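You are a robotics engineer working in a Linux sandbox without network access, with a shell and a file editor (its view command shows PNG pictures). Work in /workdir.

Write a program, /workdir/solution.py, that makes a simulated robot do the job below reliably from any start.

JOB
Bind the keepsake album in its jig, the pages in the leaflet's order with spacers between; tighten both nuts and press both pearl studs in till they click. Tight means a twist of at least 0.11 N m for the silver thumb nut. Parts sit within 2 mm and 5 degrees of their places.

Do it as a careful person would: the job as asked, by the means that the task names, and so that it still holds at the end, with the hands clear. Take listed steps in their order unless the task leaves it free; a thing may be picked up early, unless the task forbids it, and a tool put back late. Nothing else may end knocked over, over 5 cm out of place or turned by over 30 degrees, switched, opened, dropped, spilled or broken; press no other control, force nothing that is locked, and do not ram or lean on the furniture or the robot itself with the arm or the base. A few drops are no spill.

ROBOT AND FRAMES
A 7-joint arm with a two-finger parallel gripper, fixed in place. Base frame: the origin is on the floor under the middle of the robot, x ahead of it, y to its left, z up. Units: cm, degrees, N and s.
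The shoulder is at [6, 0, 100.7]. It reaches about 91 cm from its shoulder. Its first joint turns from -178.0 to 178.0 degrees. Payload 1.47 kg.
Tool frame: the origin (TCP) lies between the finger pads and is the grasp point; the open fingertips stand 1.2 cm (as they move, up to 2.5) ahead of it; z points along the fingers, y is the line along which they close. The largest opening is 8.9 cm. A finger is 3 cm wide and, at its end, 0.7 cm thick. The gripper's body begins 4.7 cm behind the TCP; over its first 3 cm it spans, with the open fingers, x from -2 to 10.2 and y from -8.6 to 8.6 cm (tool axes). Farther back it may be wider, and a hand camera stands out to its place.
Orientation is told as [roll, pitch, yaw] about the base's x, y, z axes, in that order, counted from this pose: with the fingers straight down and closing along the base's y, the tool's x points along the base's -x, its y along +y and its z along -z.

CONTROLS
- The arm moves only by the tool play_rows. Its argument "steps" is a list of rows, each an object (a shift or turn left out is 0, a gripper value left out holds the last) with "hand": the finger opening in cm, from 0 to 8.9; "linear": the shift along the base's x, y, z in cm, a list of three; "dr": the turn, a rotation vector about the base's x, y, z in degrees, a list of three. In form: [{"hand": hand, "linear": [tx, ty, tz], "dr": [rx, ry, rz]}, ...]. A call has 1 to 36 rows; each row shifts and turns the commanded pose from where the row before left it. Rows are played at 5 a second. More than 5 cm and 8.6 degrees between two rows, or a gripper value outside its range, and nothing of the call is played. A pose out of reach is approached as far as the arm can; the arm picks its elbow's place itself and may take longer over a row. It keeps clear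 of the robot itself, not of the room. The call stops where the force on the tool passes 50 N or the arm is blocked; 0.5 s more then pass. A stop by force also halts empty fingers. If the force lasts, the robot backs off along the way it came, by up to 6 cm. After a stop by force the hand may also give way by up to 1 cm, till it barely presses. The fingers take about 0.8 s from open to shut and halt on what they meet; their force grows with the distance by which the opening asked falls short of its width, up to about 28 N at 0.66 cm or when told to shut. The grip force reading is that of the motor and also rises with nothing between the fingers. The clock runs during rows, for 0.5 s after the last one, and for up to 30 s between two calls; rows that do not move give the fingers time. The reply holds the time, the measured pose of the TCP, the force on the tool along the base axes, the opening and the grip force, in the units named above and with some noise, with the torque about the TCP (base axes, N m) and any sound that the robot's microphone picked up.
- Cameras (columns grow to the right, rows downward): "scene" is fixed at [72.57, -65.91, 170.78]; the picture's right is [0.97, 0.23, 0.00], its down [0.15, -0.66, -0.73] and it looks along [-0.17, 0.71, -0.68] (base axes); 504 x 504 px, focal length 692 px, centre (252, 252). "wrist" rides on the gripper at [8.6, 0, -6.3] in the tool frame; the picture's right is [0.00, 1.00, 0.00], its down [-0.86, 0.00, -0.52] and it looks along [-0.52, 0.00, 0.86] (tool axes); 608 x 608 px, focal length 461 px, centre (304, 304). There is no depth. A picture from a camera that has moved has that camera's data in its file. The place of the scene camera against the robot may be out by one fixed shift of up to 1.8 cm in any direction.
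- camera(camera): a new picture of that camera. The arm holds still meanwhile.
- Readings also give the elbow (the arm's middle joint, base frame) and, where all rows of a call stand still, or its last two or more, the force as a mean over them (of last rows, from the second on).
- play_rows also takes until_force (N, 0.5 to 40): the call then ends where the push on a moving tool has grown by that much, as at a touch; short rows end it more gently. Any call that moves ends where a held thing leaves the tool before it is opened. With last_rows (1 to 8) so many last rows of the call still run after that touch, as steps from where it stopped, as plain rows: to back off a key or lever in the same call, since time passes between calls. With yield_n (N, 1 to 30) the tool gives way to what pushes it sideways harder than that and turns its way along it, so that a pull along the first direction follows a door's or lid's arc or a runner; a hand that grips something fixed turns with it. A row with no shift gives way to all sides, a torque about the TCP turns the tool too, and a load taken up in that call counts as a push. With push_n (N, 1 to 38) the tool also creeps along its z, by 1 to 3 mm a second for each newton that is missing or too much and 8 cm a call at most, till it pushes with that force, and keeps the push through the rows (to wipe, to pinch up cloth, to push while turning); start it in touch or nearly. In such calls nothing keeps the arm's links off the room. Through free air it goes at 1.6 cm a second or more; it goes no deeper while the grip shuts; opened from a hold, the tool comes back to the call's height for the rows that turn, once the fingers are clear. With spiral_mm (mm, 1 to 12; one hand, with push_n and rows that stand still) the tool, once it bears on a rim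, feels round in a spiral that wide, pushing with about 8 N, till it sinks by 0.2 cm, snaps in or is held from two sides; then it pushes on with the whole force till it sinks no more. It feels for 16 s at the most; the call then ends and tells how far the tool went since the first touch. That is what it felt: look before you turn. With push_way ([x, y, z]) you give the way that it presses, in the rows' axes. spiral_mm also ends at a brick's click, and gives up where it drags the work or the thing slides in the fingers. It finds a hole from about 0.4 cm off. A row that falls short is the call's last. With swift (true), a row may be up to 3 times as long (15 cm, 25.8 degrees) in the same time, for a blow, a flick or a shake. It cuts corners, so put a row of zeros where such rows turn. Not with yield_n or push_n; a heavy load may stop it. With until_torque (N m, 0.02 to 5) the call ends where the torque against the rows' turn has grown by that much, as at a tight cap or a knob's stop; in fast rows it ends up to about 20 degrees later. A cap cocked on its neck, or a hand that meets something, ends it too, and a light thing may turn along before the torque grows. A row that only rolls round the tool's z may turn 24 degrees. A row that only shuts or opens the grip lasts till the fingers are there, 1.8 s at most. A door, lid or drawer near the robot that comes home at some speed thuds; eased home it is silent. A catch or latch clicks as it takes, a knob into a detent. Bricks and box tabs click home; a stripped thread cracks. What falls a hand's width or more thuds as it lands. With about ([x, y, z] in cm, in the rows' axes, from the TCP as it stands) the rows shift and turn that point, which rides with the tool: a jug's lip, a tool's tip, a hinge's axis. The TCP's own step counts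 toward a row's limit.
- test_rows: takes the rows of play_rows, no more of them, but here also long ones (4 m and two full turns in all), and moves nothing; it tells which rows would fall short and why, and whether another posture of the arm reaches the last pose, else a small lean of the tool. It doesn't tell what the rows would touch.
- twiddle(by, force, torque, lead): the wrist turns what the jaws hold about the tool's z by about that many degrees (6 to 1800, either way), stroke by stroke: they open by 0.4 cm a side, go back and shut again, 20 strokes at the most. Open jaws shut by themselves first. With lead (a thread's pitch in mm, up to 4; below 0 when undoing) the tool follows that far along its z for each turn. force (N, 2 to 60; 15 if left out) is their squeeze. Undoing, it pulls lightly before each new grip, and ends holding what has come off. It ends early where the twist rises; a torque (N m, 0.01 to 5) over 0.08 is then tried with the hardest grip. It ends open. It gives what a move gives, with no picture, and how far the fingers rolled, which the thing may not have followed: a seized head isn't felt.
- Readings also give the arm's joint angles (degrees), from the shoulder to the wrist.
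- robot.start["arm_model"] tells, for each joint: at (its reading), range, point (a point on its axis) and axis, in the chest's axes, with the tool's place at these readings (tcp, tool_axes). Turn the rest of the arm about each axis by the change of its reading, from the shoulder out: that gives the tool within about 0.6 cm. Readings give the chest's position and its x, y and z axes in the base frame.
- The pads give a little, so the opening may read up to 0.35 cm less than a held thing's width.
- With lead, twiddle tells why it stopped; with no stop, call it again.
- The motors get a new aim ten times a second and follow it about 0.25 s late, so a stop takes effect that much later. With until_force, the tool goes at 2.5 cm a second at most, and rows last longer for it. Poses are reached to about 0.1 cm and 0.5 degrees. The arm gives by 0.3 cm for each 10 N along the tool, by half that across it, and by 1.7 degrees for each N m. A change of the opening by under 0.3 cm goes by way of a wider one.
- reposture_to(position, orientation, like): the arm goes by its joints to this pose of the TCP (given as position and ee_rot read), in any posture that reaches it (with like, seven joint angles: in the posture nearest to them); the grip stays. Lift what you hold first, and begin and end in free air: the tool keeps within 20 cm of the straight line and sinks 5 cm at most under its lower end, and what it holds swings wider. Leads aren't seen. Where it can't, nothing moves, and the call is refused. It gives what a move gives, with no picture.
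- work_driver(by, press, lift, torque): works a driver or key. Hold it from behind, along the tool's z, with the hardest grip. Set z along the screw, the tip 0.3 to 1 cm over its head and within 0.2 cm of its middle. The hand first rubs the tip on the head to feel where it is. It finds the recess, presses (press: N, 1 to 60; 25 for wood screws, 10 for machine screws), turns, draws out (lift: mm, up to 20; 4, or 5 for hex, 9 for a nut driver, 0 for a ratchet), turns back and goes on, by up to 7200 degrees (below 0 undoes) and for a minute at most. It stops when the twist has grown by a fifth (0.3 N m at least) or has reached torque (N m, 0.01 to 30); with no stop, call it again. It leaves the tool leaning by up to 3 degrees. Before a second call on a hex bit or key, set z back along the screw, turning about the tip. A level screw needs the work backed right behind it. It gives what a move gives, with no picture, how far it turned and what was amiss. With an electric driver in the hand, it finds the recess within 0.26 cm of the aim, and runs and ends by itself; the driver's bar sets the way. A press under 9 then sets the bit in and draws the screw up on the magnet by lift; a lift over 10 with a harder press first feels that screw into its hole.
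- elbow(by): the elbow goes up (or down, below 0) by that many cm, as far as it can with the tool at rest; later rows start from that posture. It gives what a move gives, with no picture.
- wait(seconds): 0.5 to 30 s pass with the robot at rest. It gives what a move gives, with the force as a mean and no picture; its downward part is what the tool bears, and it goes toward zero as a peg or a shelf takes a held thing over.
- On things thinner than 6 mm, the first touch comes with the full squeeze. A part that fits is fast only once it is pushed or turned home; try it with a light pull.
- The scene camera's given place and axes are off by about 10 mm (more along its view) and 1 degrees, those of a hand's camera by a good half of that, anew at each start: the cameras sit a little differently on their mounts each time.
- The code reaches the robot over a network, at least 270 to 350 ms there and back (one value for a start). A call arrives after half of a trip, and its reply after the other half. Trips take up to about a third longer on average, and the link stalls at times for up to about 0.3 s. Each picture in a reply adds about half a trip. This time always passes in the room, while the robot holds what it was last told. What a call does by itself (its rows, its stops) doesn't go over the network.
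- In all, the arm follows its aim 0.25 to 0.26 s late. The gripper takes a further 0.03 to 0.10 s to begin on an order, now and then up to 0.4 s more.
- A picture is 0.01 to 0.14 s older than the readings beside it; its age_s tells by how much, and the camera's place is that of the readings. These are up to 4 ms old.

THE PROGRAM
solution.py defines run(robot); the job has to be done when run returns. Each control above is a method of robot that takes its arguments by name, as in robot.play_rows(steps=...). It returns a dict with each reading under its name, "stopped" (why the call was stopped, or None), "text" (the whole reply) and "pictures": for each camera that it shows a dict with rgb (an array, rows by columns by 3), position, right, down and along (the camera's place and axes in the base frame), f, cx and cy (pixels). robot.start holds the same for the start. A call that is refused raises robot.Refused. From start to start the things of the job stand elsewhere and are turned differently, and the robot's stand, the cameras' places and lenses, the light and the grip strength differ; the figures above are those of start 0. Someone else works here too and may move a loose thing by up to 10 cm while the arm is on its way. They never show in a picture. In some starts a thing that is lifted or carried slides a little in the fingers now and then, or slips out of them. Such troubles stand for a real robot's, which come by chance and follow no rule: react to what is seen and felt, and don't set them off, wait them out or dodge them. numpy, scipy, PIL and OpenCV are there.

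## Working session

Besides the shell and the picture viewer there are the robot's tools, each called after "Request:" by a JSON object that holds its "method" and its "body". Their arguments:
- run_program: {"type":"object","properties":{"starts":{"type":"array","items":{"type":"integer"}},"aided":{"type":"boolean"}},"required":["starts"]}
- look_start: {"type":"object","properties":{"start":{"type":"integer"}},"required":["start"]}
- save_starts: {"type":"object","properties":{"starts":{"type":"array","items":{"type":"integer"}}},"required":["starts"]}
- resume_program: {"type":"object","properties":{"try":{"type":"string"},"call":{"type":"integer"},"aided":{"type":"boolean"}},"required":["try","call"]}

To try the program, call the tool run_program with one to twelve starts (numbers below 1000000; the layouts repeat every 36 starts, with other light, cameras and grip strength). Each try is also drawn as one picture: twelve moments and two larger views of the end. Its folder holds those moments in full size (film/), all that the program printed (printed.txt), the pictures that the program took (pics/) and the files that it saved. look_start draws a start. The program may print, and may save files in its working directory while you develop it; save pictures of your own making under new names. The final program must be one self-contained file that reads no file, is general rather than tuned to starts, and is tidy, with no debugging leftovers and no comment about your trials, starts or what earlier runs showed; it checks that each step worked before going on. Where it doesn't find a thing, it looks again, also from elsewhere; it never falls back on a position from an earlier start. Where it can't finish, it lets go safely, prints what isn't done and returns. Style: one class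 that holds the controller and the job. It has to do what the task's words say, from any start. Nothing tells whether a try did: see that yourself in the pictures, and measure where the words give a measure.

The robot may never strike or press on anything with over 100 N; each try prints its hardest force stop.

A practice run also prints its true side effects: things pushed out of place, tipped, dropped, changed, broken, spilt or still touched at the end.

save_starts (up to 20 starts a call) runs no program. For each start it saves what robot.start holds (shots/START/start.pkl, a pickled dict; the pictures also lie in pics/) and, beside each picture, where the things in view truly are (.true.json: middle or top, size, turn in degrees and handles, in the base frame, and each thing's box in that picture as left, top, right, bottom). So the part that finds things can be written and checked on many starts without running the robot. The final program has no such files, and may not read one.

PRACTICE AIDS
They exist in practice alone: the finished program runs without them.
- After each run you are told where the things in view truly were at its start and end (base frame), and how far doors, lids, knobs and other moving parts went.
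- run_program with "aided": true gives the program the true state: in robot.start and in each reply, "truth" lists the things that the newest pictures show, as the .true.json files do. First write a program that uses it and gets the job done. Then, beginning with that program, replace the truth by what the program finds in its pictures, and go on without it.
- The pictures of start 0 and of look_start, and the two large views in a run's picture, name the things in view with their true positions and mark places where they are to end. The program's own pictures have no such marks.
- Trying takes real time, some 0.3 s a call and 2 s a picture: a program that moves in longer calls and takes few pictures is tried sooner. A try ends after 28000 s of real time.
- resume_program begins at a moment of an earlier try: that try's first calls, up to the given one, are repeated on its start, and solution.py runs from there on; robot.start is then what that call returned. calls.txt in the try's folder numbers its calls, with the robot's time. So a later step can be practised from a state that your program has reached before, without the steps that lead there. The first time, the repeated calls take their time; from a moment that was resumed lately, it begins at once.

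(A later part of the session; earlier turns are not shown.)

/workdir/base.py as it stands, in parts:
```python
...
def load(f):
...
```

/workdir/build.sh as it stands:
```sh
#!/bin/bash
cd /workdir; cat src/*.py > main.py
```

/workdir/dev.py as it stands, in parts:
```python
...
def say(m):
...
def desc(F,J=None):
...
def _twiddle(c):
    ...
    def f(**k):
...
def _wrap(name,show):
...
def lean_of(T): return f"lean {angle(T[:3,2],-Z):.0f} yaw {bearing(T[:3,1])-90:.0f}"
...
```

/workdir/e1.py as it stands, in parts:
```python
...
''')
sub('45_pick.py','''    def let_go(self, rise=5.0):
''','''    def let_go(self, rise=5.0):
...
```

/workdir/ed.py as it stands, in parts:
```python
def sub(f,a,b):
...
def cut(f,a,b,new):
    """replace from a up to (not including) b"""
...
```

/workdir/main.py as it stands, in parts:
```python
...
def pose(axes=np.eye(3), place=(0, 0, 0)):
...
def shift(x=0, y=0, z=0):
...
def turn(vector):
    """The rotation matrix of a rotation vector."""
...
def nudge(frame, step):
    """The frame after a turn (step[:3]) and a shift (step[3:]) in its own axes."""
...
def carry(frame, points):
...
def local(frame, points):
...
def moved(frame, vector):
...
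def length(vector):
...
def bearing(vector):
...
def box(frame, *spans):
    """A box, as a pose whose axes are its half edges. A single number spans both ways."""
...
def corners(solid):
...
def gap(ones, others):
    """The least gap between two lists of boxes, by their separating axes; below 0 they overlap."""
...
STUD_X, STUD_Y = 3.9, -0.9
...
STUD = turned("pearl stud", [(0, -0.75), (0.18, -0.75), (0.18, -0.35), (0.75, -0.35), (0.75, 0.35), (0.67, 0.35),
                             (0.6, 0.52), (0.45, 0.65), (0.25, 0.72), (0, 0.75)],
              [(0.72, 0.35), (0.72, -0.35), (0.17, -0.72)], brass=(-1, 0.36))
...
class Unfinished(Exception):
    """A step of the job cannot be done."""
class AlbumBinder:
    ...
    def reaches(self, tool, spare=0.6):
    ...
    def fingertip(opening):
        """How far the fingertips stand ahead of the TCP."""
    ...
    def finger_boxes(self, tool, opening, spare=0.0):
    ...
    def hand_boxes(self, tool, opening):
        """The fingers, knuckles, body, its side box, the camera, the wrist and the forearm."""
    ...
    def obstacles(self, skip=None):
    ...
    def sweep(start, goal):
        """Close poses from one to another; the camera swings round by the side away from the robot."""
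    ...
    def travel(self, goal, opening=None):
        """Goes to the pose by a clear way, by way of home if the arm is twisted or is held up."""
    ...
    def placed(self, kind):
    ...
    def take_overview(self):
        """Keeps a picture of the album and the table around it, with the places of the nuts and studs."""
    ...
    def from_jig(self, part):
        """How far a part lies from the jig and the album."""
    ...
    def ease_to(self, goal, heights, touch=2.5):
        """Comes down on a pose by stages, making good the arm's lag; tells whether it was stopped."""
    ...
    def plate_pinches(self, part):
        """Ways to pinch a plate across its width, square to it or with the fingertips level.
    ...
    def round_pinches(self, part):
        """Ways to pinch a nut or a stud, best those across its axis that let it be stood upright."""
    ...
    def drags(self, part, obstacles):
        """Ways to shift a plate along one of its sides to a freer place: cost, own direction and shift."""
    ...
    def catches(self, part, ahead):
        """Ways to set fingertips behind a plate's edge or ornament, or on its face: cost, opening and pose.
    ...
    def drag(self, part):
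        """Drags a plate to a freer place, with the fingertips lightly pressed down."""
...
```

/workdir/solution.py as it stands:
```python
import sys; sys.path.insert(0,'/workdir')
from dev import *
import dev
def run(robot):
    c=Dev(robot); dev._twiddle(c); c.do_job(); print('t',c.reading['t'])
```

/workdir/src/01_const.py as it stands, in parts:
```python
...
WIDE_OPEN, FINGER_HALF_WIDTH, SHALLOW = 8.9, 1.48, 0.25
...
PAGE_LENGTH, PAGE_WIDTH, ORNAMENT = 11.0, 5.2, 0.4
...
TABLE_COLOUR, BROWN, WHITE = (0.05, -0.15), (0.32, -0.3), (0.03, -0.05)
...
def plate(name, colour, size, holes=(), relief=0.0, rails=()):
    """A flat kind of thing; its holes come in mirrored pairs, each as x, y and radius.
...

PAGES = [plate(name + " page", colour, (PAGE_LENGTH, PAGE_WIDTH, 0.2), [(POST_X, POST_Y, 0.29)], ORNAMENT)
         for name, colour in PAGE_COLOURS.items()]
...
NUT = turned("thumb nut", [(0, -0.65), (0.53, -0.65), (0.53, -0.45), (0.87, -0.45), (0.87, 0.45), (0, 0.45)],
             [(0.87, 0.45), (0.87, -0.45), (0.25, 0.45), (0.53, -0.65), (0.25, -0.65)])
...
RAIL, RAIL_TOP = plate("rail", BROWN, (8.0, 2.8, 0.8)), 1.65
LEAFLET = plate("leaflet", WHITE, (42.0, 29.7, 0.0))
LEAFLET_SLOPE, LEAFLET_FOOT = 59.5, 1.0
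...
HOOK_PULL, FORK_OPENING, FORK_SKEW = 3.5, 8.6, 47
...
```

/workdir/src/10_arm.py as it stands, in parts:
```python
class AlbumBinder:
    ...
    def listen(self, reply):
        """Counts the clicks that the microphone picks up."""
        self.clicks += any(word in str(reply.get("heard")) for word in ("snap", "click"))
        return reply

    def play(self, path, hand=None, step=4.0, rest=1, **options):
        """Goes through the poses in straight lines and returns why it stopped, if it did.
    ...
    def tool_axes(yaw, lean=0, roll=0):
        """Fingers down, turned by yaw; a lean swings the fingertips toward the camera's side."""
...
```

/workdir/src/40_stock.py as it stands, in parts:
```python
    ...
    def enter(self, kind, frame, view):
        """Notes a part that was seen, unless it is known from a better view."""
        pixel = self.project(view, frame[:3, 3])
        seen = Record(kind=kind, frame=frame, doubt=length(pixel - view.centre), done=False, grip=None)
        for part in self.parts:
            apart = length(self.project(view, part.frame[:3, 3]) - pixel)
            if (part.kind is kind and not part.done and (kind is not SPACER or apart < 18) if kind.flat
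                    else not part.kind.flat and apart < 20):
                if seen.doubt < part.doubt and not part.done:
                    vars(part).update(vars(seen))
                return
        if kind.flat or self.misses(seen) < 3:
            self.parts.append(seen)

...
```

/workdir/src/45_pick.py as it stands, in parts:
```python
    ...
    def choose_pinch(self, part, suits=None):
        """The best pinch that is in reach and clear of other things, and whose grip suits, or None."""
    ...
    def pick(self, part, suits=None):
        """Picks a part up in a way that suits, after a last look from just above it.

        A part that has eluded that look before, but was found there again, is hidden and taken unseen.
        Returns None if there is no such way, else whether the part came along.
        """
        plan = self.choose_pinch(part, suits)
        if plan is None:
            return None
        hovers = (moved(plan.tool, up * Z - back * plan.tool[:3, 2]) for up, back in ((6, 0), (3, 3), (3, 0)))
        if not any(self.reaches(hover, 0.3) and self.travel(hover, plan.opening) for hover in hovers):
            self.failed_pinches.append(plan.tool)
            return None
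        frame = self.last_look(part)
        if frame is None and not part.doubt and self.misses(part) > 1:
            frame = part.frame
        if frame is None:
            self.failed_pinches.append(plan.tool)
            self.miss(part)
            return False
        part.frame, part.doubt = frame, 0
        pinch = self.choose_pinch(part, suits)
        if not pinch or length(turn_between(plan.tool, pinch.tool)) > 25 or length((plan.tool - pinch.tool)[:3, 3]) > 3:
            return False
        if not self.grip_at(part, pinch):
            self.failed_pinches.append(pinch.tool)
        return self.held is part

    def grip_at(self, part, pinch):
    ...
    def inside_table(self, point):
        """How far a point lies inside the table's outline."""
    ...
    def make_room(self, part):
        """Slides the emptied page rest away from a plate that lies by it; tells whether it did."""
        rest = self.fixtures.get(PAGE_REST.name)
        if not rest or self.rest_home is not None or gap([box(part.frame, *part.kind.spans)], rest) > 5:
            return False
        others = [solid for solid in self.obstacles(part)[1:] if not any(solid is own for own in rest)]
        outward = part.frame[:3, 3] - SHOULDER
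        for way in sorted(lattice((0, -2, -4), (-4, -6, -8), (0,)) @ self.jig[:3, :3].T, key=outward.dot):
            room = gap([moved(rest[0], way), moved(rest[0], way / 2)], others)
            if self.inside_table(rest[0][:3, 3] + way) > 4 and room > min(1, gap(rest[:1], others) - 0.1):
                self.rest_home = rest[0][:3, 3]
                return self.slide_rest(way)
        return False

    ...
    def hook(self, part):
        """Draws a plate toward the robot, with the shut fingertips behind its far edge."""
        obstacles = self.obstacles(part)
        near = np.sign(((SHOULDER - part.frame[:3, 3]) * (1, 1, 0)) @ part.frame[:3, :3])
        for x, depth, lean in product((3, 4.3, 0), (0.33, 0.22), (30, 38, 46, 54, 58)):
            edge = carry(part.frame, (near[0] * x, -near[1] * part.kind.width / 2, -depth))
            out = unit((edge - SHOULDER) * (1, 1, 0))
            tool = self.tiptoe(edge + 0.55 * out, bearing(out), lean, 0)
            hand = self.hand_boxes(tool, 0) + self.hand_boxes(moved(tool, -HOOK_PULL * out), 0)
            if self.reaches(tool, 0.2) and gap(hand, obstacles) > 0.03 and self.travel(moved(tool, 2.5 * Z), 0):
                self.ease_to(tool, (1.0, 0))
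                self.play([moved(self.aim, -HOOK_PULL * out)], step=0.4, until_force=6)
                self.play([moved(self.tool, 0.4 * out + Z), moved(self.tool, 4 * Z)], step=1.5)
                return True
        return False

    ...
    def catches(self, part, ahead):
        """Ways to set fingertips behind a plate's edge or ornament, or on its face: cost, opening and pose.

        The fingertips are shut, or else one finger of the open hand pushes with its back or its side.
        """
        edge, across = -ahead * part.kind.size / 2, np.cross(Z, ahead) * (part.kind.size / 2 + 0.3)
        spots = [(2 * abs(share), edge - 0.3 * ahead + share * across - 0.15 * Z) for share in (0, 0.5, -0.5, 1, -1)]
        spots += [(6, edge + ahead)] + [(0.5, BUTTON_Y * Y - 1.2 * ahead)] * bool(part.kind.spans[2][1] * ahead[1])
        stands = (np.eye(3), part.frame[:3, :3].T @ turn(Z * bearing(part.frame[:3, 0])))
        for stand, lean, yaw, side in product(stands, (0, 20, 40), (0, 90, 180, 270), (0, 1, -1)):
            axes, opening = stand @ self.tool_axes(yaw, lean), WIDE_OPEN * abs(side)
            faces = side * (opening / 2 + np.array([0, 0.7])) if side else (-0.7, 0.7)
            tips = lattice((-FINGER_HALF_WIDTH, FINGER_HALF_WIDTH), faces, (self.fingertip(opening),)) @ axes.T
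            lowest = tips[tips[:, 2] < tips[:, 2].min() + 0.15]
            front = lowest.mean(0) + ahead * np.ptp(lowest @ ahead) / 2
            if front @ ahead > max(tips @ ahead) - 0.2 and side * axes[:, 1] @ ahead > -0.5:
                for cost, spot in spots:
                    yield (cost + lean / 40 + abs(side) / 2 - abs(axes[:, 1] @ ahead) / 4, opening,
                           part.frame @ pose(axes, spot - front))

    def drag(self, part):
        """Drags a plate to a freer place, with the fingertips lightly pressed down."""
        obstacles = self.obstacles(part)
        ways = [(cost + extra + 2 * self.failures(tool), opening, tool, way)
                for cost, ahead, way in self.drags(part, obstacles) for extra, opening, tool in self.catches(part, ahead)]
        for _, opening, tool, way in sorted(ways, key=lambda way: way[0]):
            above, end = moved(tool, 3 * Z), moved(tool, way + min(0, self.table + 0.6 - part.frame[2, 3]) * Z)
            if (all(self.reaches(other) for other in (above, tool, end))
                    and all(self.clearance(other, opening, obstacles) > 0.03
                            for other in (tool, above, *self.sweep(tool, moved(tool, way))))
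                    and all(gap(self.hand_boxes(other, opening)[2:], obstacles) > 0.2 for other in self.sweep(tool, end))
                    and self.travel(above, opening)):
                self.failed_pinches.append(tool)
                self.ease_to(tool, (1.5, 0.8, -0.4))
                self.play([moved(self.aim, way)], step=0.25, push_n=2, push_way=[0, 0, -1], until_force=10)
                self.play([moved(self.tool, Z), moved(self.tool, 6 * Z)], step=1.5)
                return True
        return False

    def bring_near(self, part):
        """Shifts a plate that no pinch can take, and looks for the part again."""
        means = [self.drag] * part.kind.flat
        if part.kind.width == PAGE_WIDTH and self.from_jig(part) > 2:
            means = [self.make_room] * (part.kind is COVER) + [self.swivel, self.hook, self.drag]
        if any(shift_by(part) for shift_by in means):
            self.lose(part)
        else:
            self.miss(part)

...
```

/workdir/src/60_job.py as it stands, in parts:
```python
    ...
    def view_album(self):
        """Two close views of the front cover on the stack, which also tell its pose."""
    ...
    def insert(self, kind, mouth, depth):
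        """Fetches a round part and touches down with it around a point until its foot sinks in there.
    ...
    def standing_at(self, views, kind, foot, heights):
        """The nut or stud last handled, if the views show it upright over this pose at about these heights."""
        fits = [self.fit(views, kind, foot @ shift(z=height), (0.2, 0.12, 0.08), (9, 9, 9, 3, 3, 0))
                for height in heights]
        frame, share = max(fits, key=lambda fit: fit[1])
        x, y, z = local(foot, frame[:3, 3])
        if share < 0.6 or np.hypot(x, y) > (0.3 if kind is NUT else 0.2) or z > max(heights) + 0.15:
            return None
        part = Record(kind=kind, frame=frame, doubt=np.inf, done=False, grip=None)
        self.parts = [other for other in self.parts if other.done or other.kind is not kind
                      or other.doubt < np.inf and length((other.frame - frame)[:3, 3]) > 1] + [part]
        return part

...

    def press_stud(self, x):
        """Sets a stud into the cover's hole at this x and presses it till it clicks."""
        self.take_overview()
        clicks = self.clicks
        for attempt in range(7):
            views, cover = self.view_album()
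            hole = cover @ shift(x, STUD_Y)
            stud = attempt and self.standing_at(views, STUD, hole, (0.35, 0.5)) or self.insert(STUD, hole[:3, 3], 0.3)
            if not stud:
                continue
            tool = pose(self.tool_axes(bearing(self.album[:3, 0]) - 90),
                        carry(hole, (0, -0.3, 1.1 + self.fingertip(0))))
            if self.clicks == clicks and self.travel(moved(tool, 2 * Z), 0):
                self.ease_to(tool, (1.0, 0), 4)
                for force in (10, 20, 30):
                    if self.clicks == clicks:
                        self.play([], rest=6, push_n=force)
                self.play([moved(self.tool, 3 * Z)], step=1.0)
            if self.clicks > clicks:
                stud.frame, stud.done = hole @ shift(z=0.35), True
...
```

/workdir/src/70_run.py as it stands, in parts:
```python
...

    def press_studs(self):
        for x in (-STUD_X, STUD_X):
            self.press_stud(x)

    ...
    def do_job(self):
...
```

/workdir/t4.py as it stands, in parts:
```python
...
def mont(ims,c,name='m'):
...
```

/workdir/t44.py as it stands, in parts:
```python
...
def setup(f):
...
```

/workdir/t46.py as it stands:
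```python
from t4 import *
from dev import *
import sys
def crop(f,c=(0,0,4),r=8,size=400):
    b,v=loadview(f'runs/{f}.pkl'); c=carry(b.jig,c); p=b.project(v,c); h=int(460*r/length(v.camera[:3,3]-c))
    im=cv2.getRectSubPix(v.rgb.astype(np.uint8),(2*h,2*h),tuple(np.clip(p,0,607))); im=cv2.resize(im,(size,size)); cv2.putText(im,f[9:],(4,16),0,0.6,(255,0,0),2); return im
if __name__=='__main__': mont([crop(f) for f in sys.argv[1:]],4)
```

```bash
cd /workdir; cat ed.py; python3 - <<'E'
from ed import *
sub('10_arm.py','''        """Counts the clicks that the microphone picks up."""
        self.clicks += any(word in str(reply.get("heard")) for word in ("snap", "click"))
        return reply''','''        """Counts the clicks that the microphone picks up; a pop tells that one of them is undone."""
        for sound in re.findall("snap|click|pop", str(reply.get("heard"))):
            self.clicks = max(0, self.clicks - 1) if sound == "pop" else self.clicks + 1
        return reply''')
s=open('src/60_job.py').read(); i=s.index('    def press_stud(self, x):')
s=s[:i]+'''    def push_stud(self, hole, wanted):
        """Presses on the stud in a hole with the shut fingertips, and harder while clicks are wanting."""
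        tool = pose(self.tool_axes(bearing(self.album[:3, 0]) - 90), carry(hole, (0, -0.3, 1.1 + self.fingertip(0))))
        if self.travel(moved(tool, 2 * Z), 0):
            self.ease_to(tool, (1.0, 0), 4)
            for force in (10, 20, 30):
                self.play([], rest=6, push_n=force)
                if self.clicks >= wanted:
                    break
            self.play([moved(self.tool, 3 * Z)], step=1.0)

    def press_stud(self, x):
        """Sets a stud into the cover's hole at this x and presses it till it has clicked and stays in."""
        self.take_overview()
        wanted = len(self.placed(STUD)) + 1
        for attempt in range(7):
            views, cover = self.view_album()
            hole = cover @ shift(x, STUD_Y)
            stud = attempt and self.standing_at(views, STUD, hole, (0.35, 0.5)) or self.insert(STUD, hole[:3, 3], 0.3)
            if not stud:
                continue
            self.push_stud(hole, wanted)
            if self.clicks < wanted and self.placed(STUD):
                self.push_stud(cover @ shift(-x, STUD_Y), wanted)
            if self.clicks >= wanted:
                stud.frame, stud.done = hole @ shift(z=0.35), True
                return
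        raise Unfinished("a stud would not click in")
'''
open('src/60_job.py','w').write(s)
sub('70_run.py','''    def press_studs(self):
''','''    def press_studs(self):
        self.clicks = 0
''')
E
cat >> dev.py <<'E'
_wrap('push_stud',lambda s,r,h,w:f"{local(s.jig,h[:3,3])} wanted {w} clicks {s.clicks}")
E
cat > pop.py <<'E'
import sys; sys.path.insert(0,'/workdir')
from dev import *
import dev
class Popper(Dev):
    def let_go(s,rise=5.0):
        if s.held.kind is STUD and s.clicks>len(s.placed(STUD)) and s.clicks not in s.popped:
            s.popped.append(s.clicks); n=s.clicks; low=s.tool
            for k in range(1,5):
                if s.clicks<n: break
                s.play([nudge(moved(low,0.12*k*Z),(0,3*k,0,0,0,0)),low],step=0.2)
            say(f"POP TRY {k} {n} -> {s.clicks}")
        return super().let_go(rise)
def run(robot):
    c=Popper(robot); c.popped=[]; dev._twiddle(c); c.do_job(); print('t',c.reading['t'],c.clicks,c.popped)
E
./build.sh; cp pop.py solution.py
```

```text
def sub(f,a,b):
    f='/workdir/src/'+f if not f.startswith('/') else f
    s=open(f).read(); assert s.count(a)==1,(f,a,s.count(a)); open(f,'w').write(s.replace(a,b))
def cut(f,a,b,new):
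    """replace from a up to (not including) b"""
    f='/workdir/src/'+f
    s=open(f).read(); assert s.count(a)==1,(f,a,s.count(a)); i=s.index(a); j=s.index(b,i+1) if b else len(s); open(f,'w').write(s[:i]+new+s[j:])
```

Request:
{"method": "run_program", "body": {"starts": [234,228], "aided": true}}

```text
start 234: the program ran to its end; ended at 1378 s after 526 calls; force stops 0; side effects: none; picture: runs/048_start234/film.png
truly, at the start (base frame, cm): spacer strip middle [35.6, 34.9, 75.8], turned -40.0 degrees; pink page middle [74.1, 11.3, 75.9], turned -49.0 degrees; spacer strip middle [38.2, 38.0, 75.8], turned -40.0 degrees; yellow page middle [71.3, 26.9, 75.9], turned -49.0 degrees; spacer strip middle [40.8, 41.0, 75.8], turned -40.0 degrees; green page middle [67.9, 5.9, 75.9], turned -49.0 degrees; spacer strip middle [43.3, 44.1, 75.8], turned -40.0 degrees; blue page middle [65.1, 21.5, 75.9], turned -49.0 degrees; spacer strip middle [45.9, 47.2, 75.8], turned -40.0 degrees; purple page middle [59.0, 16.1, 75.9], turned -49.0 degrees; spacer strip middle [48.5, 50.2, 75.8], turned -40.0 degrees; front cover middle [85.0, 14.2, 75.8], turned 108.0 degrees; silver thumb nut middle [23.4, 44.6, 74.5], turned -28.0 degrees; pearl stud middle [49.2, 28.8, 74.8], turned 36.0 degrees; silver thumb nut middle [30.4, 51.6, 74.5], turned 158.0 degrees; pearl stud middle [26.6, 49.6, 74.8], turned 40.0 degrees
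truly, at the end (base frame, cm): pink page middle [55.9, 35.8, 75.7], turned -44.0 degrees; yellow page middle [55.8, 35.8, 76.3], turned -45.0 degrees; green page middle [55.9, 35.8, 76.9], turned -45.0 degrees; blue page middle [55.9, 35.8, 77.6], turned -45.0 degrees; purple page middle [55.8, 35.8, 78.2], turned -45.0 degrees; front cover middle [55.8, 35.9, 78.7], turned -45.0 degrees; silver thumb nut middle [54.6, 39.7, 79.4], turned -160.0 degrees; pearl stud middle [52.5, 38.0, 79.4], turned 64.0 degrees; silver thumb nut middle [59.7, 34.6, 79.4], turned 21.0 degrees; pearl stud middle [58.0, 32.5, 79.4], turned 38.0 degrees; back cover middle [55.8, 35.8, 77.2], turned -45.0 degrees; spacer rest middle [39.7, 44.6, 74.8], turned -40.0 degrees; page rest middle [69.6, 16.4, 74.8], turned -49.0 degrees
The album is bound.
t 1377.5 2 [1]

start 228: the program ran to its end; ended at 1334 s after 509 calls; force stops 0; side effects: none; picture: runs/048_start228/film.png
truly, at the start (base frame, cm): spacer strip middle [27.2, 23.4, 75.8], turned -45.0 degrees; pink page middle [69.2, -3.5, 75.9], turned -42.0 degrees; spacer strip middle [30.0, 26.2, 75.8], turned -45.0 degrees; yellow page middle [64.4, 11.6, 75.9], turned -42.0 degrees; spacer strip middle [32.9, 29.1, 75.8], turned -45.0 degrees; green page middle [63.7, -9.7, 75.9], turned -42.0 degrees; spacer strip middle [35.7, 31.9, 75.8], turned -45.0 degrees; blue page middle [59.0, 5.5, 75.9], turned -42.0 degrees; spacer strip middle [38.5, 34.7, 75.8], turned -45.0 degrees; purple page middle [53.6, -0.6, 75.9], turned -42.0 degrees; spacer strip middle [41.4, 37.6, 75.8], turned -45.0 degrees; front cover middle [82.4, 1.1, 75.4], turned 6.0 degrees; silver thumb nut middle [42.8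, 8.1, 74.5], turned -50.0 degrees; pearl stud middle [21.6, 22.9, 74.8], turned -150.0 degrees; silver thumb nut middle [25.0, 42.4, 74.5], turned 26.0 degrees; pearl stud middle [19.5, 26.8, 74.8], turned -96.0 degrees
truly, at the end (base frame, cm): pink page middle [48.8, 21.6, 75.7], turned -45.0 degrees; yellow page middle [48.8, 21.6, 76.3], turned -45.0 degrees; green page middle [48.8, 21.6, 76.9], turned -45.0 degrees; spacer strip middle [50.1, 22.9, 77.0], turned -45.0 degrees; blue page middle [48.8, 21.6, 77.6], turned -45.0 degrees; purple page middle [48.8, 21.6, 78.2], turned -45.0 degrees; spacer strip middle [50.1, 22.9, 78.2], turned -45.0 degrees; front cover middle [48.8, 21.6, 78.7], turned -45.0 degrees; silver thumb nut middle [47.6, 25.5, 79.4], turned 149.0 degrees; pearl stud middle [45.5, 23.8, 79.4], turned -120.0 degrees; silver thumb nut middle [52.7, 20.4, 79.4], turned -104.0 degrees; pearl stud middle [50.9, 18.3, 79.4], turned -88.0 degrees; back cover middle [48.8, 21.6, 77.2], turned -45.0 degrees; spacer rest middle [32.1, 32.7, 74.8], turned -45.0 degrees; album leaflet middle [63.1, 35.6, 87.3], turned -45.0 degrees; page rest middle [64.1, 1.0, 74.8], turned -42.0 degrees
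The album is bound.
t 1334.3 2 [1, 2]
```

```bash
cd /workdir; for r in 234 228; do grep -E "HEARD|POP|push_stud|insert: .* pearl" runs/048_start$r/steps.txt | sed 's/  */ /g' | cut -c1-150; done; grep -B12 -m1 "push_stud" runs/048_start228/log.txt | sed 's/  */ /g' | cut -c1-170
```

```text
1254.3 HEARD snap
1259.2 HEARD pop
POP TRY 4 1 -> 0
1263 v79 insert: True pearl stud mouth [-3.97 -0.74 4.98] foot [-4.01 -0.69 7.73]
1269.7 HEARD snap
1274 v79 push_stud: [-3.97 -0.74 4.98] wanted 1 clicks 1
1347 v88 insert: True pearl stud mouth [ 3.81 -0.77 4.94] foot [ 3.9 -0.74 7.8 ]
1354.4 HEARD snap
1358 v88 push_stud: [ 3.81 -0.77 4.94] wanted 2 clicks 2
1199.8 HEARD snap
POP TRY 4 1 -> 1
1210 v78 insert: True pearl stud mouth [-3.93 -0.77 4.91] foot [-3.84 -0.92 7.6 ]
1221 v78 push_stud: [-3.93 -0.77 4.91] wanted 1 clicks 1
1299.0 HEARD snap
1306.2 HEARD pop
POP TRY 4 2 -> 1
1310 v87 insert: True pearl stud mouth [ 3.86 -0.78 4.94] foot [ 3.9 -0.61 7.73]
1318.7 HEARD snap
1320 v87 push_stud: [ 3.86 -0.78 4.94] wanted 2 clicks 2
1203 play [-3.93 -1.55 7.89] lag [-0.02 -0.03 -0.02] [ 0.1 -0.6 -0. ] F [1.7, 0.5, -0.6] o 1.45 [ 50 16 -19 122 4 52 -16]
1205 play [-3.93 -1.55 7.92] lag [-0.02 -0.03 -0.05] [ 0. -0.1 -0.1] F [1.3, 2.9, 1.0] o 1.45 [ 50 17 -19 122 4 52 -16]
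1207 play [-3.93 -1.53 8.01] lag [-0.02 -0.04 -0.14] [ 0. -0.1 -0.2] F [1.3, 2.0, 0.1] o 1.45 [ 50 16 -18 122 3 52 -16]
POP TRY 4 1 -> 1
1209 play [-3.91 -1.6 7.96] lag [-0.08 -0.01 -0.08] [0. 0. 0.] F [-0.3, 1.2, 0.3] o 2.24 [ 49 16 -18 122 4 52 -16]
1210 play [-3.8 -1.73 10.89] lag [-0.2 0.1 0.01] [ 0. -0.1 -0.2] F [0.3, -0.4, 0.6] o 2.24 [ 49 13 -18 121 2 56 -15]
1210 v78 insert: True pearl stud mouth [-3.93 -0.77 4.91] foot [-3.84 -0.92 7.6 ]
1213 play [-3.93 -0.91 10.55] lag [-0.09 0.03 -0.07] [ 0. -0.1 -0.3] F [0.3, 0.0, 0.5] o 0.0 [ 49 8 -18 129 4 43 -16]
1216 play [-3.96 -0.84 9.38] lag [-0.1 0.03 0.03] [ 0. -0.3 -0.2] F [0.1, 0.2, 0.4] o 0.0 [ 49 10 -18 130 4 41 -17]
1218 play [-4. -0.77 8.6 ] lag [-0.04 -0.01 -0.08] [ 0.1 0. -0. ] F [1.0, 0.5, 1.8] o 0.0 [ 48 11 -17 129 6 40 -18]
1220 play [-4. -0.76 8.59] lag [-0.03 -0.01 -0.07] [0. 0. 0.] F [-2.2, -2.3, 9.3] o 0.0 [ 48 11 -17 129 6 40 -18]
1221 play [-3.91 -0.92 11.12] lag [0. 0. 0.] [-0. 0. 0.1] F [0.6, 0.9, 0.7] o 0.0 [ 48 8 -18 128 4 44 -17]
1221 v78 push_stud: [-3.93 -0.77 4.91] wanted 1 clicks 1
```

```bash
cd /workdir; cat > t48.py <<'E'
from dev import *
import glob,sys,subprocess
for r in sorted(sum((glob.glob(f'runs/{a}*') for a in sys.argv[1:]),[])):
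    fs=sorted(glob.glob(f'{r}/v*.pkl')); seen=[]
    if not fs: continue
    for f in fs[:12]+fs[-4:]:
        d=pickle.load(open(f,'rb'))
        seen+=[(np.array(t['centre']),t['yaw'],t['tilt']) for t in d['truth'] if t['name']=='back cover']
    L=[l for l in open(r+'/steps.txt') if 'view_album' in l]
    print(r[5:],'back cover moved',(seen[-1][0]-seen[0][0])@d['jig'][:3,:3],seen[-1][1]-seen[0][1],seen[-1][2],'cal err',local(d['jig'],seen[0][0]),L[-1].split(':')[1].strip() if L else '')
E
python3 t48.py 047 048 046
```

```text
046_start222 back cover moved [0. 0. 0.] 0.0 0 cal err [0.02 0.13 3.2 ] [-0.05  0.24  4.94] yaw 0.0 tilt [-3.6 -0.1]Traceback (most recent call last):
  File "/workdir/t48.py", line 10, in <module>
    print(r[5:],'back cover moved',(seen[-1][0]-seen[0][0])@d['jig'][:3,:3],seen[-1][1]-seen[0][1],seen[-1][2],'cal err',local(d['jig'],seen[0][0]),L[-1].split(':')[1].strip() if L else '')
                                    ~~~~^^^^
IndexError: list index out of range
```

```bash
cd /workdir; sed -i 's/for f in fs\[:12\]+fs\[-4:\]:/for f in fs:/; s/^    L=\[/    if not seen: print(r); continue\n    L=[/' t48.py; sed -i "s/'back cover moved',/len(seen),'back cover moved',/" t48.py; python3 t48.py 047 048; python3 - <<'E'
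import pickle
for n in (3,5,12):
    d=pickle.load(open(f'/workdir/runs/047_start234/v{n:03d}.pkl','rb')); print([(t['name'],t['centre']) for t in d['truth'] if 'spacer' not in t['name'] and 'page' not in t['name']])
E
```

```text
runs/047_start226
runs/047_start227
runs/047_start228
runs/047_start229
runs/047_start230
runs/047_start231
runs/047_start232
runs/047_start233
runs/047_start234
runs/047_start235
runs/047_start247
047_start248 53 back cover moved [-0.07  0.07  0.  ] 0.0 0 cal err [0.04 0.08 3.23] [-0.07  0.11  4.94] yaw -0.1 tilt [-3.6 -0.4]
runs/048_start228
runs/048_start234
[('front cover', [85.0, 14.2, 75.8]), ('silver thumb nut', [23.4, 44.6, 74.5]), ('pearl stud', [49.2, 28.8, 74.8]), ('silver thumb nut', [30.4, 51.6, 74.5]), ('pearl stud', [26.6, 49.6, 74.8])]
[('front cover', [85.0, 14.2, 75.8]), ('silver thumb nut', [23.4, 44.6, 74.5]), ('pearl stud', [49.2, 28.8, 74.8]), ('silver thumb nut', [30.4, 51.6, 74.5]), ('pearl stud', [26.6, 49.6, 74.8])]
[('front cover', [85.0, 14.2, 75.8]), ('silver thumb nut', [23.4, 44.6, 74.5]), ('pearl stud', [49.2, 28.8, 74.8]), ('silver thumb nut', [30.4, 51.6, 74.5]), ('pearl stud', [26.6, 49.6, 74.8])]
```

```bash
cd /workdir; cat t45.py; cat > t49.py <<'E'
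from t44 import *
import collections
def why(b,p):
    names=[(n,s) for n,g in b.fixtures.items() for s in g]+[(q.kind.name,box(q.frame,*q.kind.spans)) for q in b.parts if q is not p]
    C=collections.Counter(); w=p.kind.width
    ways=sorted(b.plate_pinches(p) if p.kind.flat else b.round_pinches(p),key=lambda w:w[0])
    near=[(n,s) for n,s in names if gap([box(p.frame,*p.kind.spans)],[s])<12]
    for c,d,tool in ways[::3]:
        hit=tuple(sorted({n for n,s in near if gap(b.finger_boxes(tool,w),[s])<0.05}))
        lvl=round(abs(tool[2,1]),1)
        if hit: C[(lvl,'shut',hit)]+=1; continue
        if not b.reaches(tool): C[(lvl,'reach')]+=1; continue
        hit=tuple(sorted({(n,k) for n,s in near for k,h in enumerate(b.hand_boxes(tool,w+0.7)) if gap([h],[s])<(0.05 if k<6 else 0.5)}))
        C[(lvl,'open',hit)]+=1
    for k,v in C.most_common(9): print('   ',v,k)
if __name__=='__main__':
  for f,name in (('046_start223/v064','purple page'),('046_start225/v144','thumb nut')):
    b,v=setup(f); p=min([p for p in b.parts if not p.done and p.kind.name==name] or [Record(kind=NUT,frame=b.jig@pose(turn(X*180),(9.2,9.17,0.45)))],key=b.from_jig)
    if 'nut' in name: p=Record(kind=NUT,frame=b.jig@pose(turn(X*180),(9.2,9.17,0.45)))
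    print(f,desc(p.frame,b.jig),[(q.kind.name,local(b.jig,q.frame[:3,3]).round(1).tolist()) for q in b.parts if not q.done and b.from_jig(q)<8]); why(b,p)
  print(local(b.jig,corners(b.fixtures['leaflet'][0])))
E
python3 t49.py; python3 - <<'E'
import sys; sys.path.insert(0,'/workdir')
from t46 import *
mont([crop('046_start223/v064'),crop('046_start224/v045',(4,-3,2)),crop('046_start225/v143',(9,9,0),6),crop('046_start225/v142',(9,9,0),6)],4)
E
```

```text
from t44 import *
b,v=setup('041_start212/v058'); p=min([p for p in b.parts if not p.done and p.kind.flat],key=b.from_jig)
groups=dict(b.fixtures,stack=[box(q.frame,*q.kind.spans) for q in b.parts if q.done],loose=[box(q.frame,*q.kind.spans) for q in b.parts if not q.done and q is not p])
print(len(groups['stack']))
def why(t,o):
    h=b.hand_boxes(t,o); return b.reaches(t),{n:[(i,round(float(gap([x],s)),2)) for i,x in enumerate(h) if gap([x],s)<0.05] for n,s in groups.items() if gap(h,s)<0.05}
for a in (X,-X,Y):
  for c,t in sorted(b.catches(p,a),key=lambda w:w[0]):
    r,w=why(t,0)
    if r and min([g for l in w.values() for i,g in l]+[0])>-0.1: print(a,round(c,1),lean_of(t),local(b.jig,carry(t,(0,0,2.45))),w,why(moved(t,3*Z),0), why(moved(t,3*p.frame[:3,:3]@a-0.7*Z),0))
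046_start223/v064 [-0.13 -0.18  4.94] yaw -0.4 tilt [26.8  0.2] [('spacer', [-16.4, 6.1, 2.0]), ('thumb nut', [-1.1, -12.1, 0.9]), ('pearl stud', [-6.5, -10.1, 0.9]), ('pearl stud', [-6.8, -6.4, 0.9]), ('purple page', [-0.1, -0.2, 4.9])]
    274 (np.float64(0.0), 'shut', ('blue page', 'spacer'))
    214 (np.float64(0.5), 'shut', ('blue page',))
    122 (np.float64(0.5), 'shut', ('blue page', 'green page'))
    62 (np.float64(0.0), 'shut', ('blue page', 'green page', 'spacer'))
046_start225/v144 [9.2  9.17 0.45] yaw -0.0 tilt [ 0. -0.] [('pearl stud', [1.1, 4.1, 0.9])]
    685 (np.float64(0.0), 'shut', ('leaflet', 'table'))
    502 (np.float64(0.0), 'shut', ('leaflet', 'page rest', 'table'))
    196 (np.float64(0.0), 'shut', ('leaflet',))
    115 (np.float64(0.0), 'shut', ('leaflet', 'page rest'))
    36 (np.float64(0.0), 'shut', ('page rest', 'table'))
    18 (np.float64(0.0), 'shut', ('table',))
    9 (np.float64(0.0), 'shut', ('page rest',))
    9 (np.float64(0.0), 'open', (('leaflet', 9), ('page rest', 1)))
    4 (np.float64(0.0), 'shut', ('blue page', 'green page', 'page rest', 'spacer', 'table'))
[[-18.02  26.62  -9.31]
 [-17.97  10.04   0.36]
 [-18.01  42.04  17.12]
 [-17.96  25.45  26.8 ]
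 [ 24.18  26.71  -9.37]
 [ 24.23  10.12   0.3 ]
 [ 24.19  42.13  17.06]
 [ 24.24  25.54  26.74]]
```

View /workdir/v/m.png

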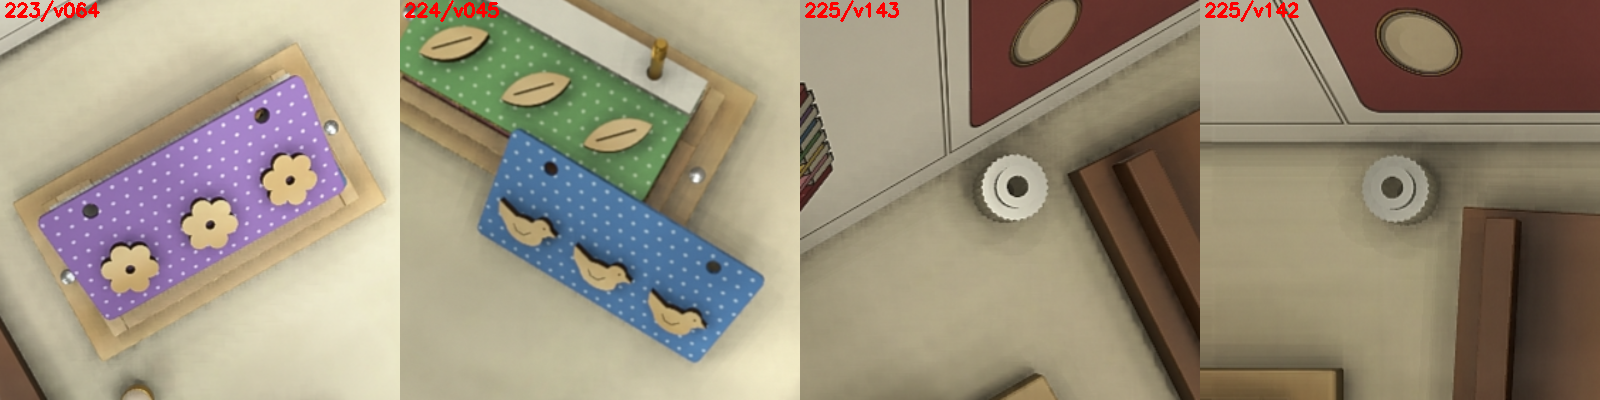

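```bash
cd /workdir; cat > t50.py <<'E'
from t44 import *
import collections
def trydrag(b,p):
    def tv(g,o): print('   drag from',local(b.jig,carry(g,(0,0,b.fingertip(o))))-3*Z,lean_of(g),o); return True
    b.travel=tv; b.ease_to=lambda *a:0; b.play=lambda path,**k: 'push_n' in k and print('   way',(path[0]-b.aim)[:3,3]@b.jig[:3,:3])
    t=time.time(); print('  ',b.drag(p),round(time.time()-t,1))
if __name__=='__main__':
 for f,name in (('046_start223/v064','purple page'),('046_start224/v047','blue page')):
    b,v=setup(f); p=min([p for p in b.parts if not p.done and p.kind.name==name],key=b.from_jig)
    print(f,desc(p.frame,b.jig)); obs=b.obstacles(p)
    print([(round(float(c),1),(w@b.jig[:3,:3]).round().tolist()[:2]) for c,a,w in b.drags(p,obs)])
    album=b.fixtures["posts"] + [box(other.frame, *other.kind.spans) for other in b.parts if other.done]
    for a in (X,-Y):
        print([round(float(gap([box(moved(p.frame, s*b.jig[:3,:3]@a), *p.kind.spans)], album)),2) for s in (0,0.3,0.6,1,2,3,5)])
    trydrag(b,p)
E
python3 t50.py; grep -A14 "512 v45 pick" runs/046_start224/log.txt | sed 's/  */ /g' | cut -c1-150
```

```text
046_start223/v064 [-0.13 -0.18  4.94] yaw -0.4 tilt [26.8  0.2]
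[(4.1, [2.0, -0.0]), (4.2, [3.0, -0.0]), (4.2, [4.0, -0.0]), (4.3, [6.0, -0.0]), (4.2, [8.0, -0.0]), (4.1, [-2.0, 0.0]), (4.1, [-3.0, 0.0]), (4.2, [-4.0, 0.0]), (4.1, [-0.0, -2.0]), (4.1, [-0.0, -3.0]), (4.2, [-0.0, -4.0]), (2.6, [-0.0, -6.0]), (1.7, [-0.0, -8.0])]
[-0.26, -0.26, -0.26, -0.26, -0.26, -0.26, -0.26]
[-0.26, -0.12, 0.01, 0.19, 0.64, 1.09, 2.0]
   False 8.9
046_start224/v047 [ 5.47 -4.63  1.5 ] yaw -1.5 tilt [36.9 -0. ]
[(2.7, [2.0, -0.0]), (1.9, [3.0, -0.0]), (0.5, [4.0, -0.0]), (3.3, [-2.0, 0.0]), (3.7, [-3.0, 0.0]), (4.2, [-4.0, 0.0]), (4.6, [-6.0, 0.0]), (5.0, [-8.0, 0.0]), (0.3, [-0.0, -2.0]), (-1.6, [-0.0, -3.0]), (0.2, [-0.0, -4.0]), (1.9, [-0.0, -6.0]), (2.2, [-0.0, -8.0])]
[-0.18, -0.18, -0.18, -0.18, -0.18, -0.18, -0.18]
[-0.18, 0.12, 0.42, 0.8, 1.76, 2.76, 4.76]
   drag from [-1.06 -5.86  1.37] lean 0 yaw -136 0.0
   way [ 4.5  -0.11  0.  ]
   True 0.2
512 v45 pick: None blue page [ 5.43 -4.65 1.77] yaw -1.6 tilt [37. -0.1]
519 play [ 9.5 -4.8 8.54] lag [-0.05 -0.04 0.04] [-0. 0.1 0.1] F [0.0, -0.5, -0.3] o 6.35 [ 62 22 -42 119 34 55 -135]
522 play [ 9.49 -4.8 8.55] lag [0. 0.01 0.01] [0. 0. 0.] F [0.2, 0.3, 0.6] o 6.42 [ 51 19 -30 120 29 53 -131]
525 play [ 9.5 -4.74 4.16] lag [-0.05 0.01 0.01] [-0. 0.1 0.1] F [0.6, 0.8, -0.3] o 6.03 [ 49 25 -27 120 33 48 -135]
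527 play [ 9.42 -4.68 3.63] lag [-0.02 0.07 -0.04] [-0.1 0.1 0.1] F [-0.3, 0.1, 0.1] o 5.94 [ 49 25 -27 120 34 47 -135]
530 play [ 9.4 -4.72 2.52] lag [0.01 0.09 0.03] [-0.2 0.2 0.2] F [0.9, 0.0, -0.3] o 6.01 [ 48 27 -26 120 35 46 -136]
532 play [ 9.52 -4.73 2.4 ] lag [ 0.04 0.11 -0.39] [-0.4 -0.1 -0.3] F [-1.2, 1.1, 7.9] o 6.03 [ 48 27 -26 120 35 45 -136]
533 play [ 9.63 -4.86 2.6 ] lag [0. 0. 0.] [0. 0. 0.] F [-5.3, -4.7, 13.5] o 4.94 [ 48 26 -26 120 35 46 -136]
535 play [ 9.62 -4.87 2.64] lag [ 0.1 -0. 0.1] stopped in row 2: the held thing left th F [-0.1, -0.3, 0.2] o 4.77 [ 48 26 -26 120 35 46 -136]
536 play [ 9.69 -4.85 5. ] lag [-0.08 0.02 0.02] [0. 0. 0.] F [0.7, -0.5, 0.0] o 4.77 [ 48 23 -27 120 32 48 -134]
538 play [ 9.69 -4.85 4.99] lag [-0.07 0.02 0.03] [0. 0. 0.] F [-0.8, 0.2, 0.6] o 5.87 [ 48 23 -27 120 32 48 -134]
538 v46 grip_at: False blue page [ 5.47 -4.63 1.5 ] yaw -1.5 tilt [36.9 -0. ] lean 14 yaw -47 d0.20 o5.87 [3.92 0.06 1.77] pitch 13.2 roll -36.7
538 v46 pick: False blue page [ 5.47 -4.63 1.5 ] yaw -1.5 tilt [36.9 -0. ]
543 play [ 8.19 -9.34 13.05] lag [-0.09 0.03 -0.04] [0. 0. 0.1] F [-0.7, -0.2, -0.1] o 8.83 [ 50 -7 -29 147 49 29 -96]
543 v47 examine: True blue page [ 5.42 -4.65 1.79] yaw -1.8 tilt [37.1 -0.2]
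```

```bash
cd /workdir; cat > t51.py <<'E'
from t50 import *
b,v=setup('046_start223/v064'); p=min([p for p in b.parts if not p.done and p.kind.name=='purple page'],key=b.from_jig); obs=b.obstacles(p)
names=[(n,s) for n,g in b.fixtures.items() for s in g]+[(q.kind.name,box(q.frame,*q.kind.spans)) for q in b.parts if q is not p]
print([(q.kind.name,local(b.jig,q.frame[:3,3]).round(1).tolist()) for q in b.parts if not q.done])
way=b.jig[:3,:3]@(0,-8,0); n=0
for c,o,tool in sorted(b.catches(p,-Y),key=lambda w:w[0])[:14]:
    above, end = moved(tool, 3 * Z), moved(tool, way + min(0, b.table + 0.6 - p.frame[2, 3]) * Z)
    h=lambda ts,k,m:{(n,i) for t in ts for n,s in names for i,x in enumerate(b.hand_boxes(t,o)) if i>=k and gap([x],[s])<m}
    print(round(c,1),o,lean_of(tool),local(b.jig,carry(tool,(0,0,b.fingertip(o)))),[bool(b.reaches(t)) for t in (above,tool,end)],h([tool,above,*b.sweep(tool,moved(tool,way))],0,0.03),h(b.sweep(tool,end),2,0.2))
E
python3 t51.py
```

```text
[('spacer', [-16.4, 6.1, 2.0]), ('thumb nut', [-1.1, -12.1, 0.9]), ('thumb nut', [-22.9, 16.1, 0.9]), ('pearl stud', [-6.5, -10.1, 0.9]), ('pearl stud', [-6.8, -6.4, 0.9]), ('front cover', [43.2, 4.6, 1.5]), ('purple page', [-0.1, -0.2, 4.9])]
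-0.2 0.0 lean 27 yaw -45 [-0.1   3.1   6.43] [False, False, False] set() set()
-0.2 0.0 lean 27 yaw -225 [-0.1   3.1   6.43] [False, False, False] set() set()
-0.0 0.0 lean 27 yaw -135 [-0.1   3.8   6.79] [False, False, False] set() set()
-0.0 0.0 lean 27 yaw 45 [-0.1   3.8   6.79] [False, False, False] set() set()
0.2 0.0 lean 27 yaw -45 [-0.12  0.89  5.48] [False, False, False] set() set()
0.2 8.9 lean 27 yaw -45 [-0.07  7.07  8.44] [False, False, False] set() set()
0.2 0.0 lean 27 yaw -225 [-0.12  0.89  5.48] [False, False, False] set() set()
0.2 8.9 lean 27 yaw -225 [-0.07  7.07  8.44] [False, False, False] set() set()
0.2 0.0 lean 33 yaw -45 [-1.49  2.88  6.89] [True, False, False] set() set()
0.2 0.0 lean 33 yaw -225 [1.29 2.86 6.88] [True, False, False] set() set()
0.5 0.0 lean 27 yaw -135 [-0.11  1.59  5.84] [False, False, False] set() set()
0.5 8.9 lean 27 yaw -135 [-4.9   3.83  6.8 ] [False, False, False] set() set()
0.5 8.9 lean 27 yaw -135 [4.7  3.76 6.77] [False, False, False] set() set()
0.5 0.0 lean 47 yaw -135 [-0.1   3.49  7.2 ] [False, False, False] set() set()
```

```bash
cd /workdir; python3 - <<'E'
from ed import *
sub('45_pick.py','''            axes, opening = stand @ self.tool_axes(yaw, lean), WIDE_OPEN * abs(side)
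''','''            axes, opening = self.tool_axes(yaw, lean), WIDE_OPEN * abs(side)
''')
sub('45_pick.py','part.frame @ pose(axes, spot - front))','part.frame @ pose(stand @ axes, spot - stand @ front))')
cut('45_pick.py','''        """Shifts a plate that no pinch can take''','''        if any(shift_by(part)''','''        """Shifts a part that no pinch can take, or what hems it in, and looks for the part again."""
        means = [self.make_room] * all(map(self.placed, PAGES))
        if part.kind.width == PAGE_WIDTH:
            means = (means + [self.swivel, self.hook]) * bool(self.from_jig(part) > 2)
        means += [self.drag] * part.kind.flat
''')
sub('45_pick.py','Slides the emptied page rest away from a plate that','Slides the emptied page rest away from a part that')
sub('45_pick.py','''            if self.reaches(tool, 0.2) and gap(hand, obstacles) > 0.03 and self.travel(moved(tool, 2.5 * Z), 0):
''','''            if (self.inside_table(part.frame[:3, 3] - HOOK_PULL * out) > 3 and self.reaches(tool, 0.2)
                    and gap(hand, obstacles) > 0.03 and self.travel(moved(tool, 2.5 * Z), 0)):
''')
sub('45_pick.py','''        plan = self.choose_pinch(part, suits)
        if plan is None:
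            return None
''','''        plan = part.fumbles < 3 and self.choose_pinch(part, suits)
        if not plan:
            return None
''')
sub('45_pick.py','''        Returns None if there is no such way, else whether the part came along.
''','''        Returns None if there is no such way or it has failed too often, else whether the part came along.
''')
sub('45_pick.py','''            self.failed_pinches.append(pinch.tool)
        return self.held is part''','''            self.failed_pinches.append(pinch.tool)
            part.fumbles += 1
        return self.held is part''')
sub('40_stock.py','''        seen = Record(kind=kind, frame=frame, doubt=length(pixel - view.centre), done=False, grip=None)
''','''        seen = new_part(kind, frame, length(pixel - view.centre))
''')
sub('60_job.py','''Record(kind=kind, frame=frame, doubt=np.inf, done=False, grip=None)''','''new_part(kind, frame, np.inf)''')
sub('01_const.py','''PAGES = [plate(''','''def new_part(kind, frame, doubt):
    """A loose part. Its doubt is 0 after a close look, more after a far one, and infinite once it is handled."""
    return Record(kind=kind, frame=frame, doubt=doubt, done=False, grip=None, fumbles=0)


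PAGES = [plate(''')
E
./build.sh; python3 t50.py | grep -v "^\["; python3 t44.py
```

```text
046_start223/v064 [-0.13 -0.18  4.94] yaw -0.4 tilt [26.8  0.2]
   drag from [-0.1   3.18  6.12] lean 0 yaw -45 0.0
   way [-0.05 -8.    0.  ]
   True 0.2
046_start224/v047 [ 5.47 -4.63  1.5 ] yaw -1.5 tilt [36.9 -0. ]
   drag from [ 5.5  -3.54  1.8 ] lean 0 yaw -46 0.0
   way [-0.08 -3.    0.  ]
   True 0.2
041_start209/v068 spacer [-2.81  6.04  0.4 ] yaw 2.7 tilt [0. 0.] pinch ('lean 38 yaw -222', 0.2, array([-5.16,  5.93,  3.1 ])) 0.5
   drag from [4.46 6.37 0.25] lean 0 yaw -222 0.0
   way [-2.   -0.09  0.  ]
   True 1.1
041_start212/v058 spacer [-0.27  4.07  1.11] yaw -1.0 tilt [25.5 -0.8] pinch None 0.8
   drag from [ 6.92 -0.79 -0.21] lean 0 yaw -46 8.9
   way [-2.    0.03  0.  ]
   True 1.7
041_start213/v028 blue page [14.85 -3.79  2.03] yaw -6.0 tilt [-0.2 -1. ] pinch ('lean 1 yaw -51', 0.55, array([14.82, -3.78,  3.7 ])) 0.0
   drag from [ 8.39 -3.11  1.77] lean 1 yaw -141 0.0
   way [ 1.99 -0.21  0.  ]
   True 0.3
041_start213/v031 yellow page [ 1.97 -5.3   1.01] yaw 0.1 tilt [16.7  0.1] pinch None 0.8
   drag from [ 0.58 -4.3   1.84] lean 26 yaw -45 0.0
   way [ 0. -2.  0.]
   True 0.2
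041_start215/v055 yellow page [ 0.18 -6.01  0.36] yaw 0.1 tilt [7.4 0.3] pinch None 0.8
   drag from [-6.32 -6.    0.25] lean 7 yaw 45 0.0
   way [2. 0. 0.]
   True 3.5
```

```bash
cd /workdir; python3 - <<'E'
from ed import *
sub('45_pick.py','''        if not rest or self.rest_home is not None or gap([box(part.frame, *part.kind.spans)], rest) > 5:''','''        if not rest or self.rest_home is not None or gap([box(part.frame, *part.kind.spans)], rest) > part.kind.width:''')
sub('45_pick.py','''        means += [self.drag] * part.kind.flat
        if any(shift_by(part) for shift_by in means):''','''        if any(shift_by(part) for shift_by in means + [self.drag]):''')
sub('45_pick.py','''        """Drags a plate to a freer place, with the fingertips lightly pressed down."""
        obstacles = self.obstacles(part)
''','''        """Drags a part to a freer place, with the fingertips lightly pressed down; a round one counts as a tile."""
        obstacles = self.obstacles(part)
        if not part.kind.flat:
            part = Record(kind=TILE, frame=pose(self.jig[:3, :3], part.frame[:3, 3] + 0.3 * Z))
''')
sub('01_const.py','''LEAFLET = plate(''','''TILE = plate("tile", WHITE, (NUT.width, NUT.width, 0.6))
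LEAFLET = plate(''')
E
./build.sh; cat > t52.py <<'E'
from t50 import *
b,v=setup('046_start225/v144')
for pl in ((9.2,9.17,0.45),(0,5.1,0.45),(8.6,0,0.45),(0,-5.1,0.45),(7,0,1.05)):
    p=Record(kind=NUT,frame=b.jig@pose(turn(X*180),pl)); k=b.choose_pinch(p); print(pl,k and lean_of(k.tool)); trydrag(b,p)
E
python3 t52.py; cat drop3.py
```

```text
(9.2, 9.17, 0.45) None
   False 5.4
(0, 5.1, 0.45) None
   drag from [1.87 7.08 1.11] lean 20 yaw -135 0.0
   way [-2.  0.  0.]
   True 2.6
(8.6, 0, 0.45) lean 56 yaw -45
   drag from [ 7.47 -1.87  1.55] lean 40 yaw -45 0.0
   way [0. 6. 0.]
   True 0.6
(0, -5.1, 0.45) lean 10 yaw -135
   drag from [-1.87 -5.68  0.6 ] lean 0 yaw -135 0.0
   way [ 2. -0.  0.]
   True 3.9
(7, 0, 1.05) lean 10 yaw -225
   drag from [8.98 1.87 1.71] lean 20 yaw -225 0.0
   way [-0. -8.  0.]
   True 0.8
import sys; sys.path.insert(0,'/workdir')
from dev import *
import dev
class Dropper(Dev):
    def follow(s,path,opening=None):
        part=s.held
        if (part and path and len(path)>3 and length(local(s.jig,(path[-1]@part.grip)[:3,3])[:2])<5 and s.step not in s.falls and s.rng.random()<(0.25 if part.kind.flat else 0.6)):
            k=max(1,len(path)-s.rng.integers(0,5)); s.play(path[:k],rest=0)
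            s.falls[s.step]=part.kind.name
            say(f"{s.reading['t']:.0f} DROP {part.kind.name} {k}/{len(path)} {desc(s.tool@part.grip,s.jig)}")
            s.set_hand(part.kind.width+0.8); s.set_hand(max(0,part.kind.width-1.5)); return False
        return super().follow(path,opening)
    @property
    def step(s): return sum(p.done for p in s.parts)
def run(robot):
    c=Dropper(robot); c.falls={}; c.rng=np.random.default_rng(int(robot.start['pictures']['wrist']['rgb'].sum())%100000); dev._twiddle(c)
    c.do_job(); print('t',c.reading['t'],c.step,c.falls)
```

```bash
cd /workdir; sed 's/k=max(1,len(path)-s.rng.integers(0,5))/k=s.rng.integers(1,len(path)+1)/; s/0.25 if part.kind.flat else 0.6/0.3 if part.kind.flat else 0.5/' drop3.py > drop5.py; cp drop4.py solution.py
```

```text
(no output)
```

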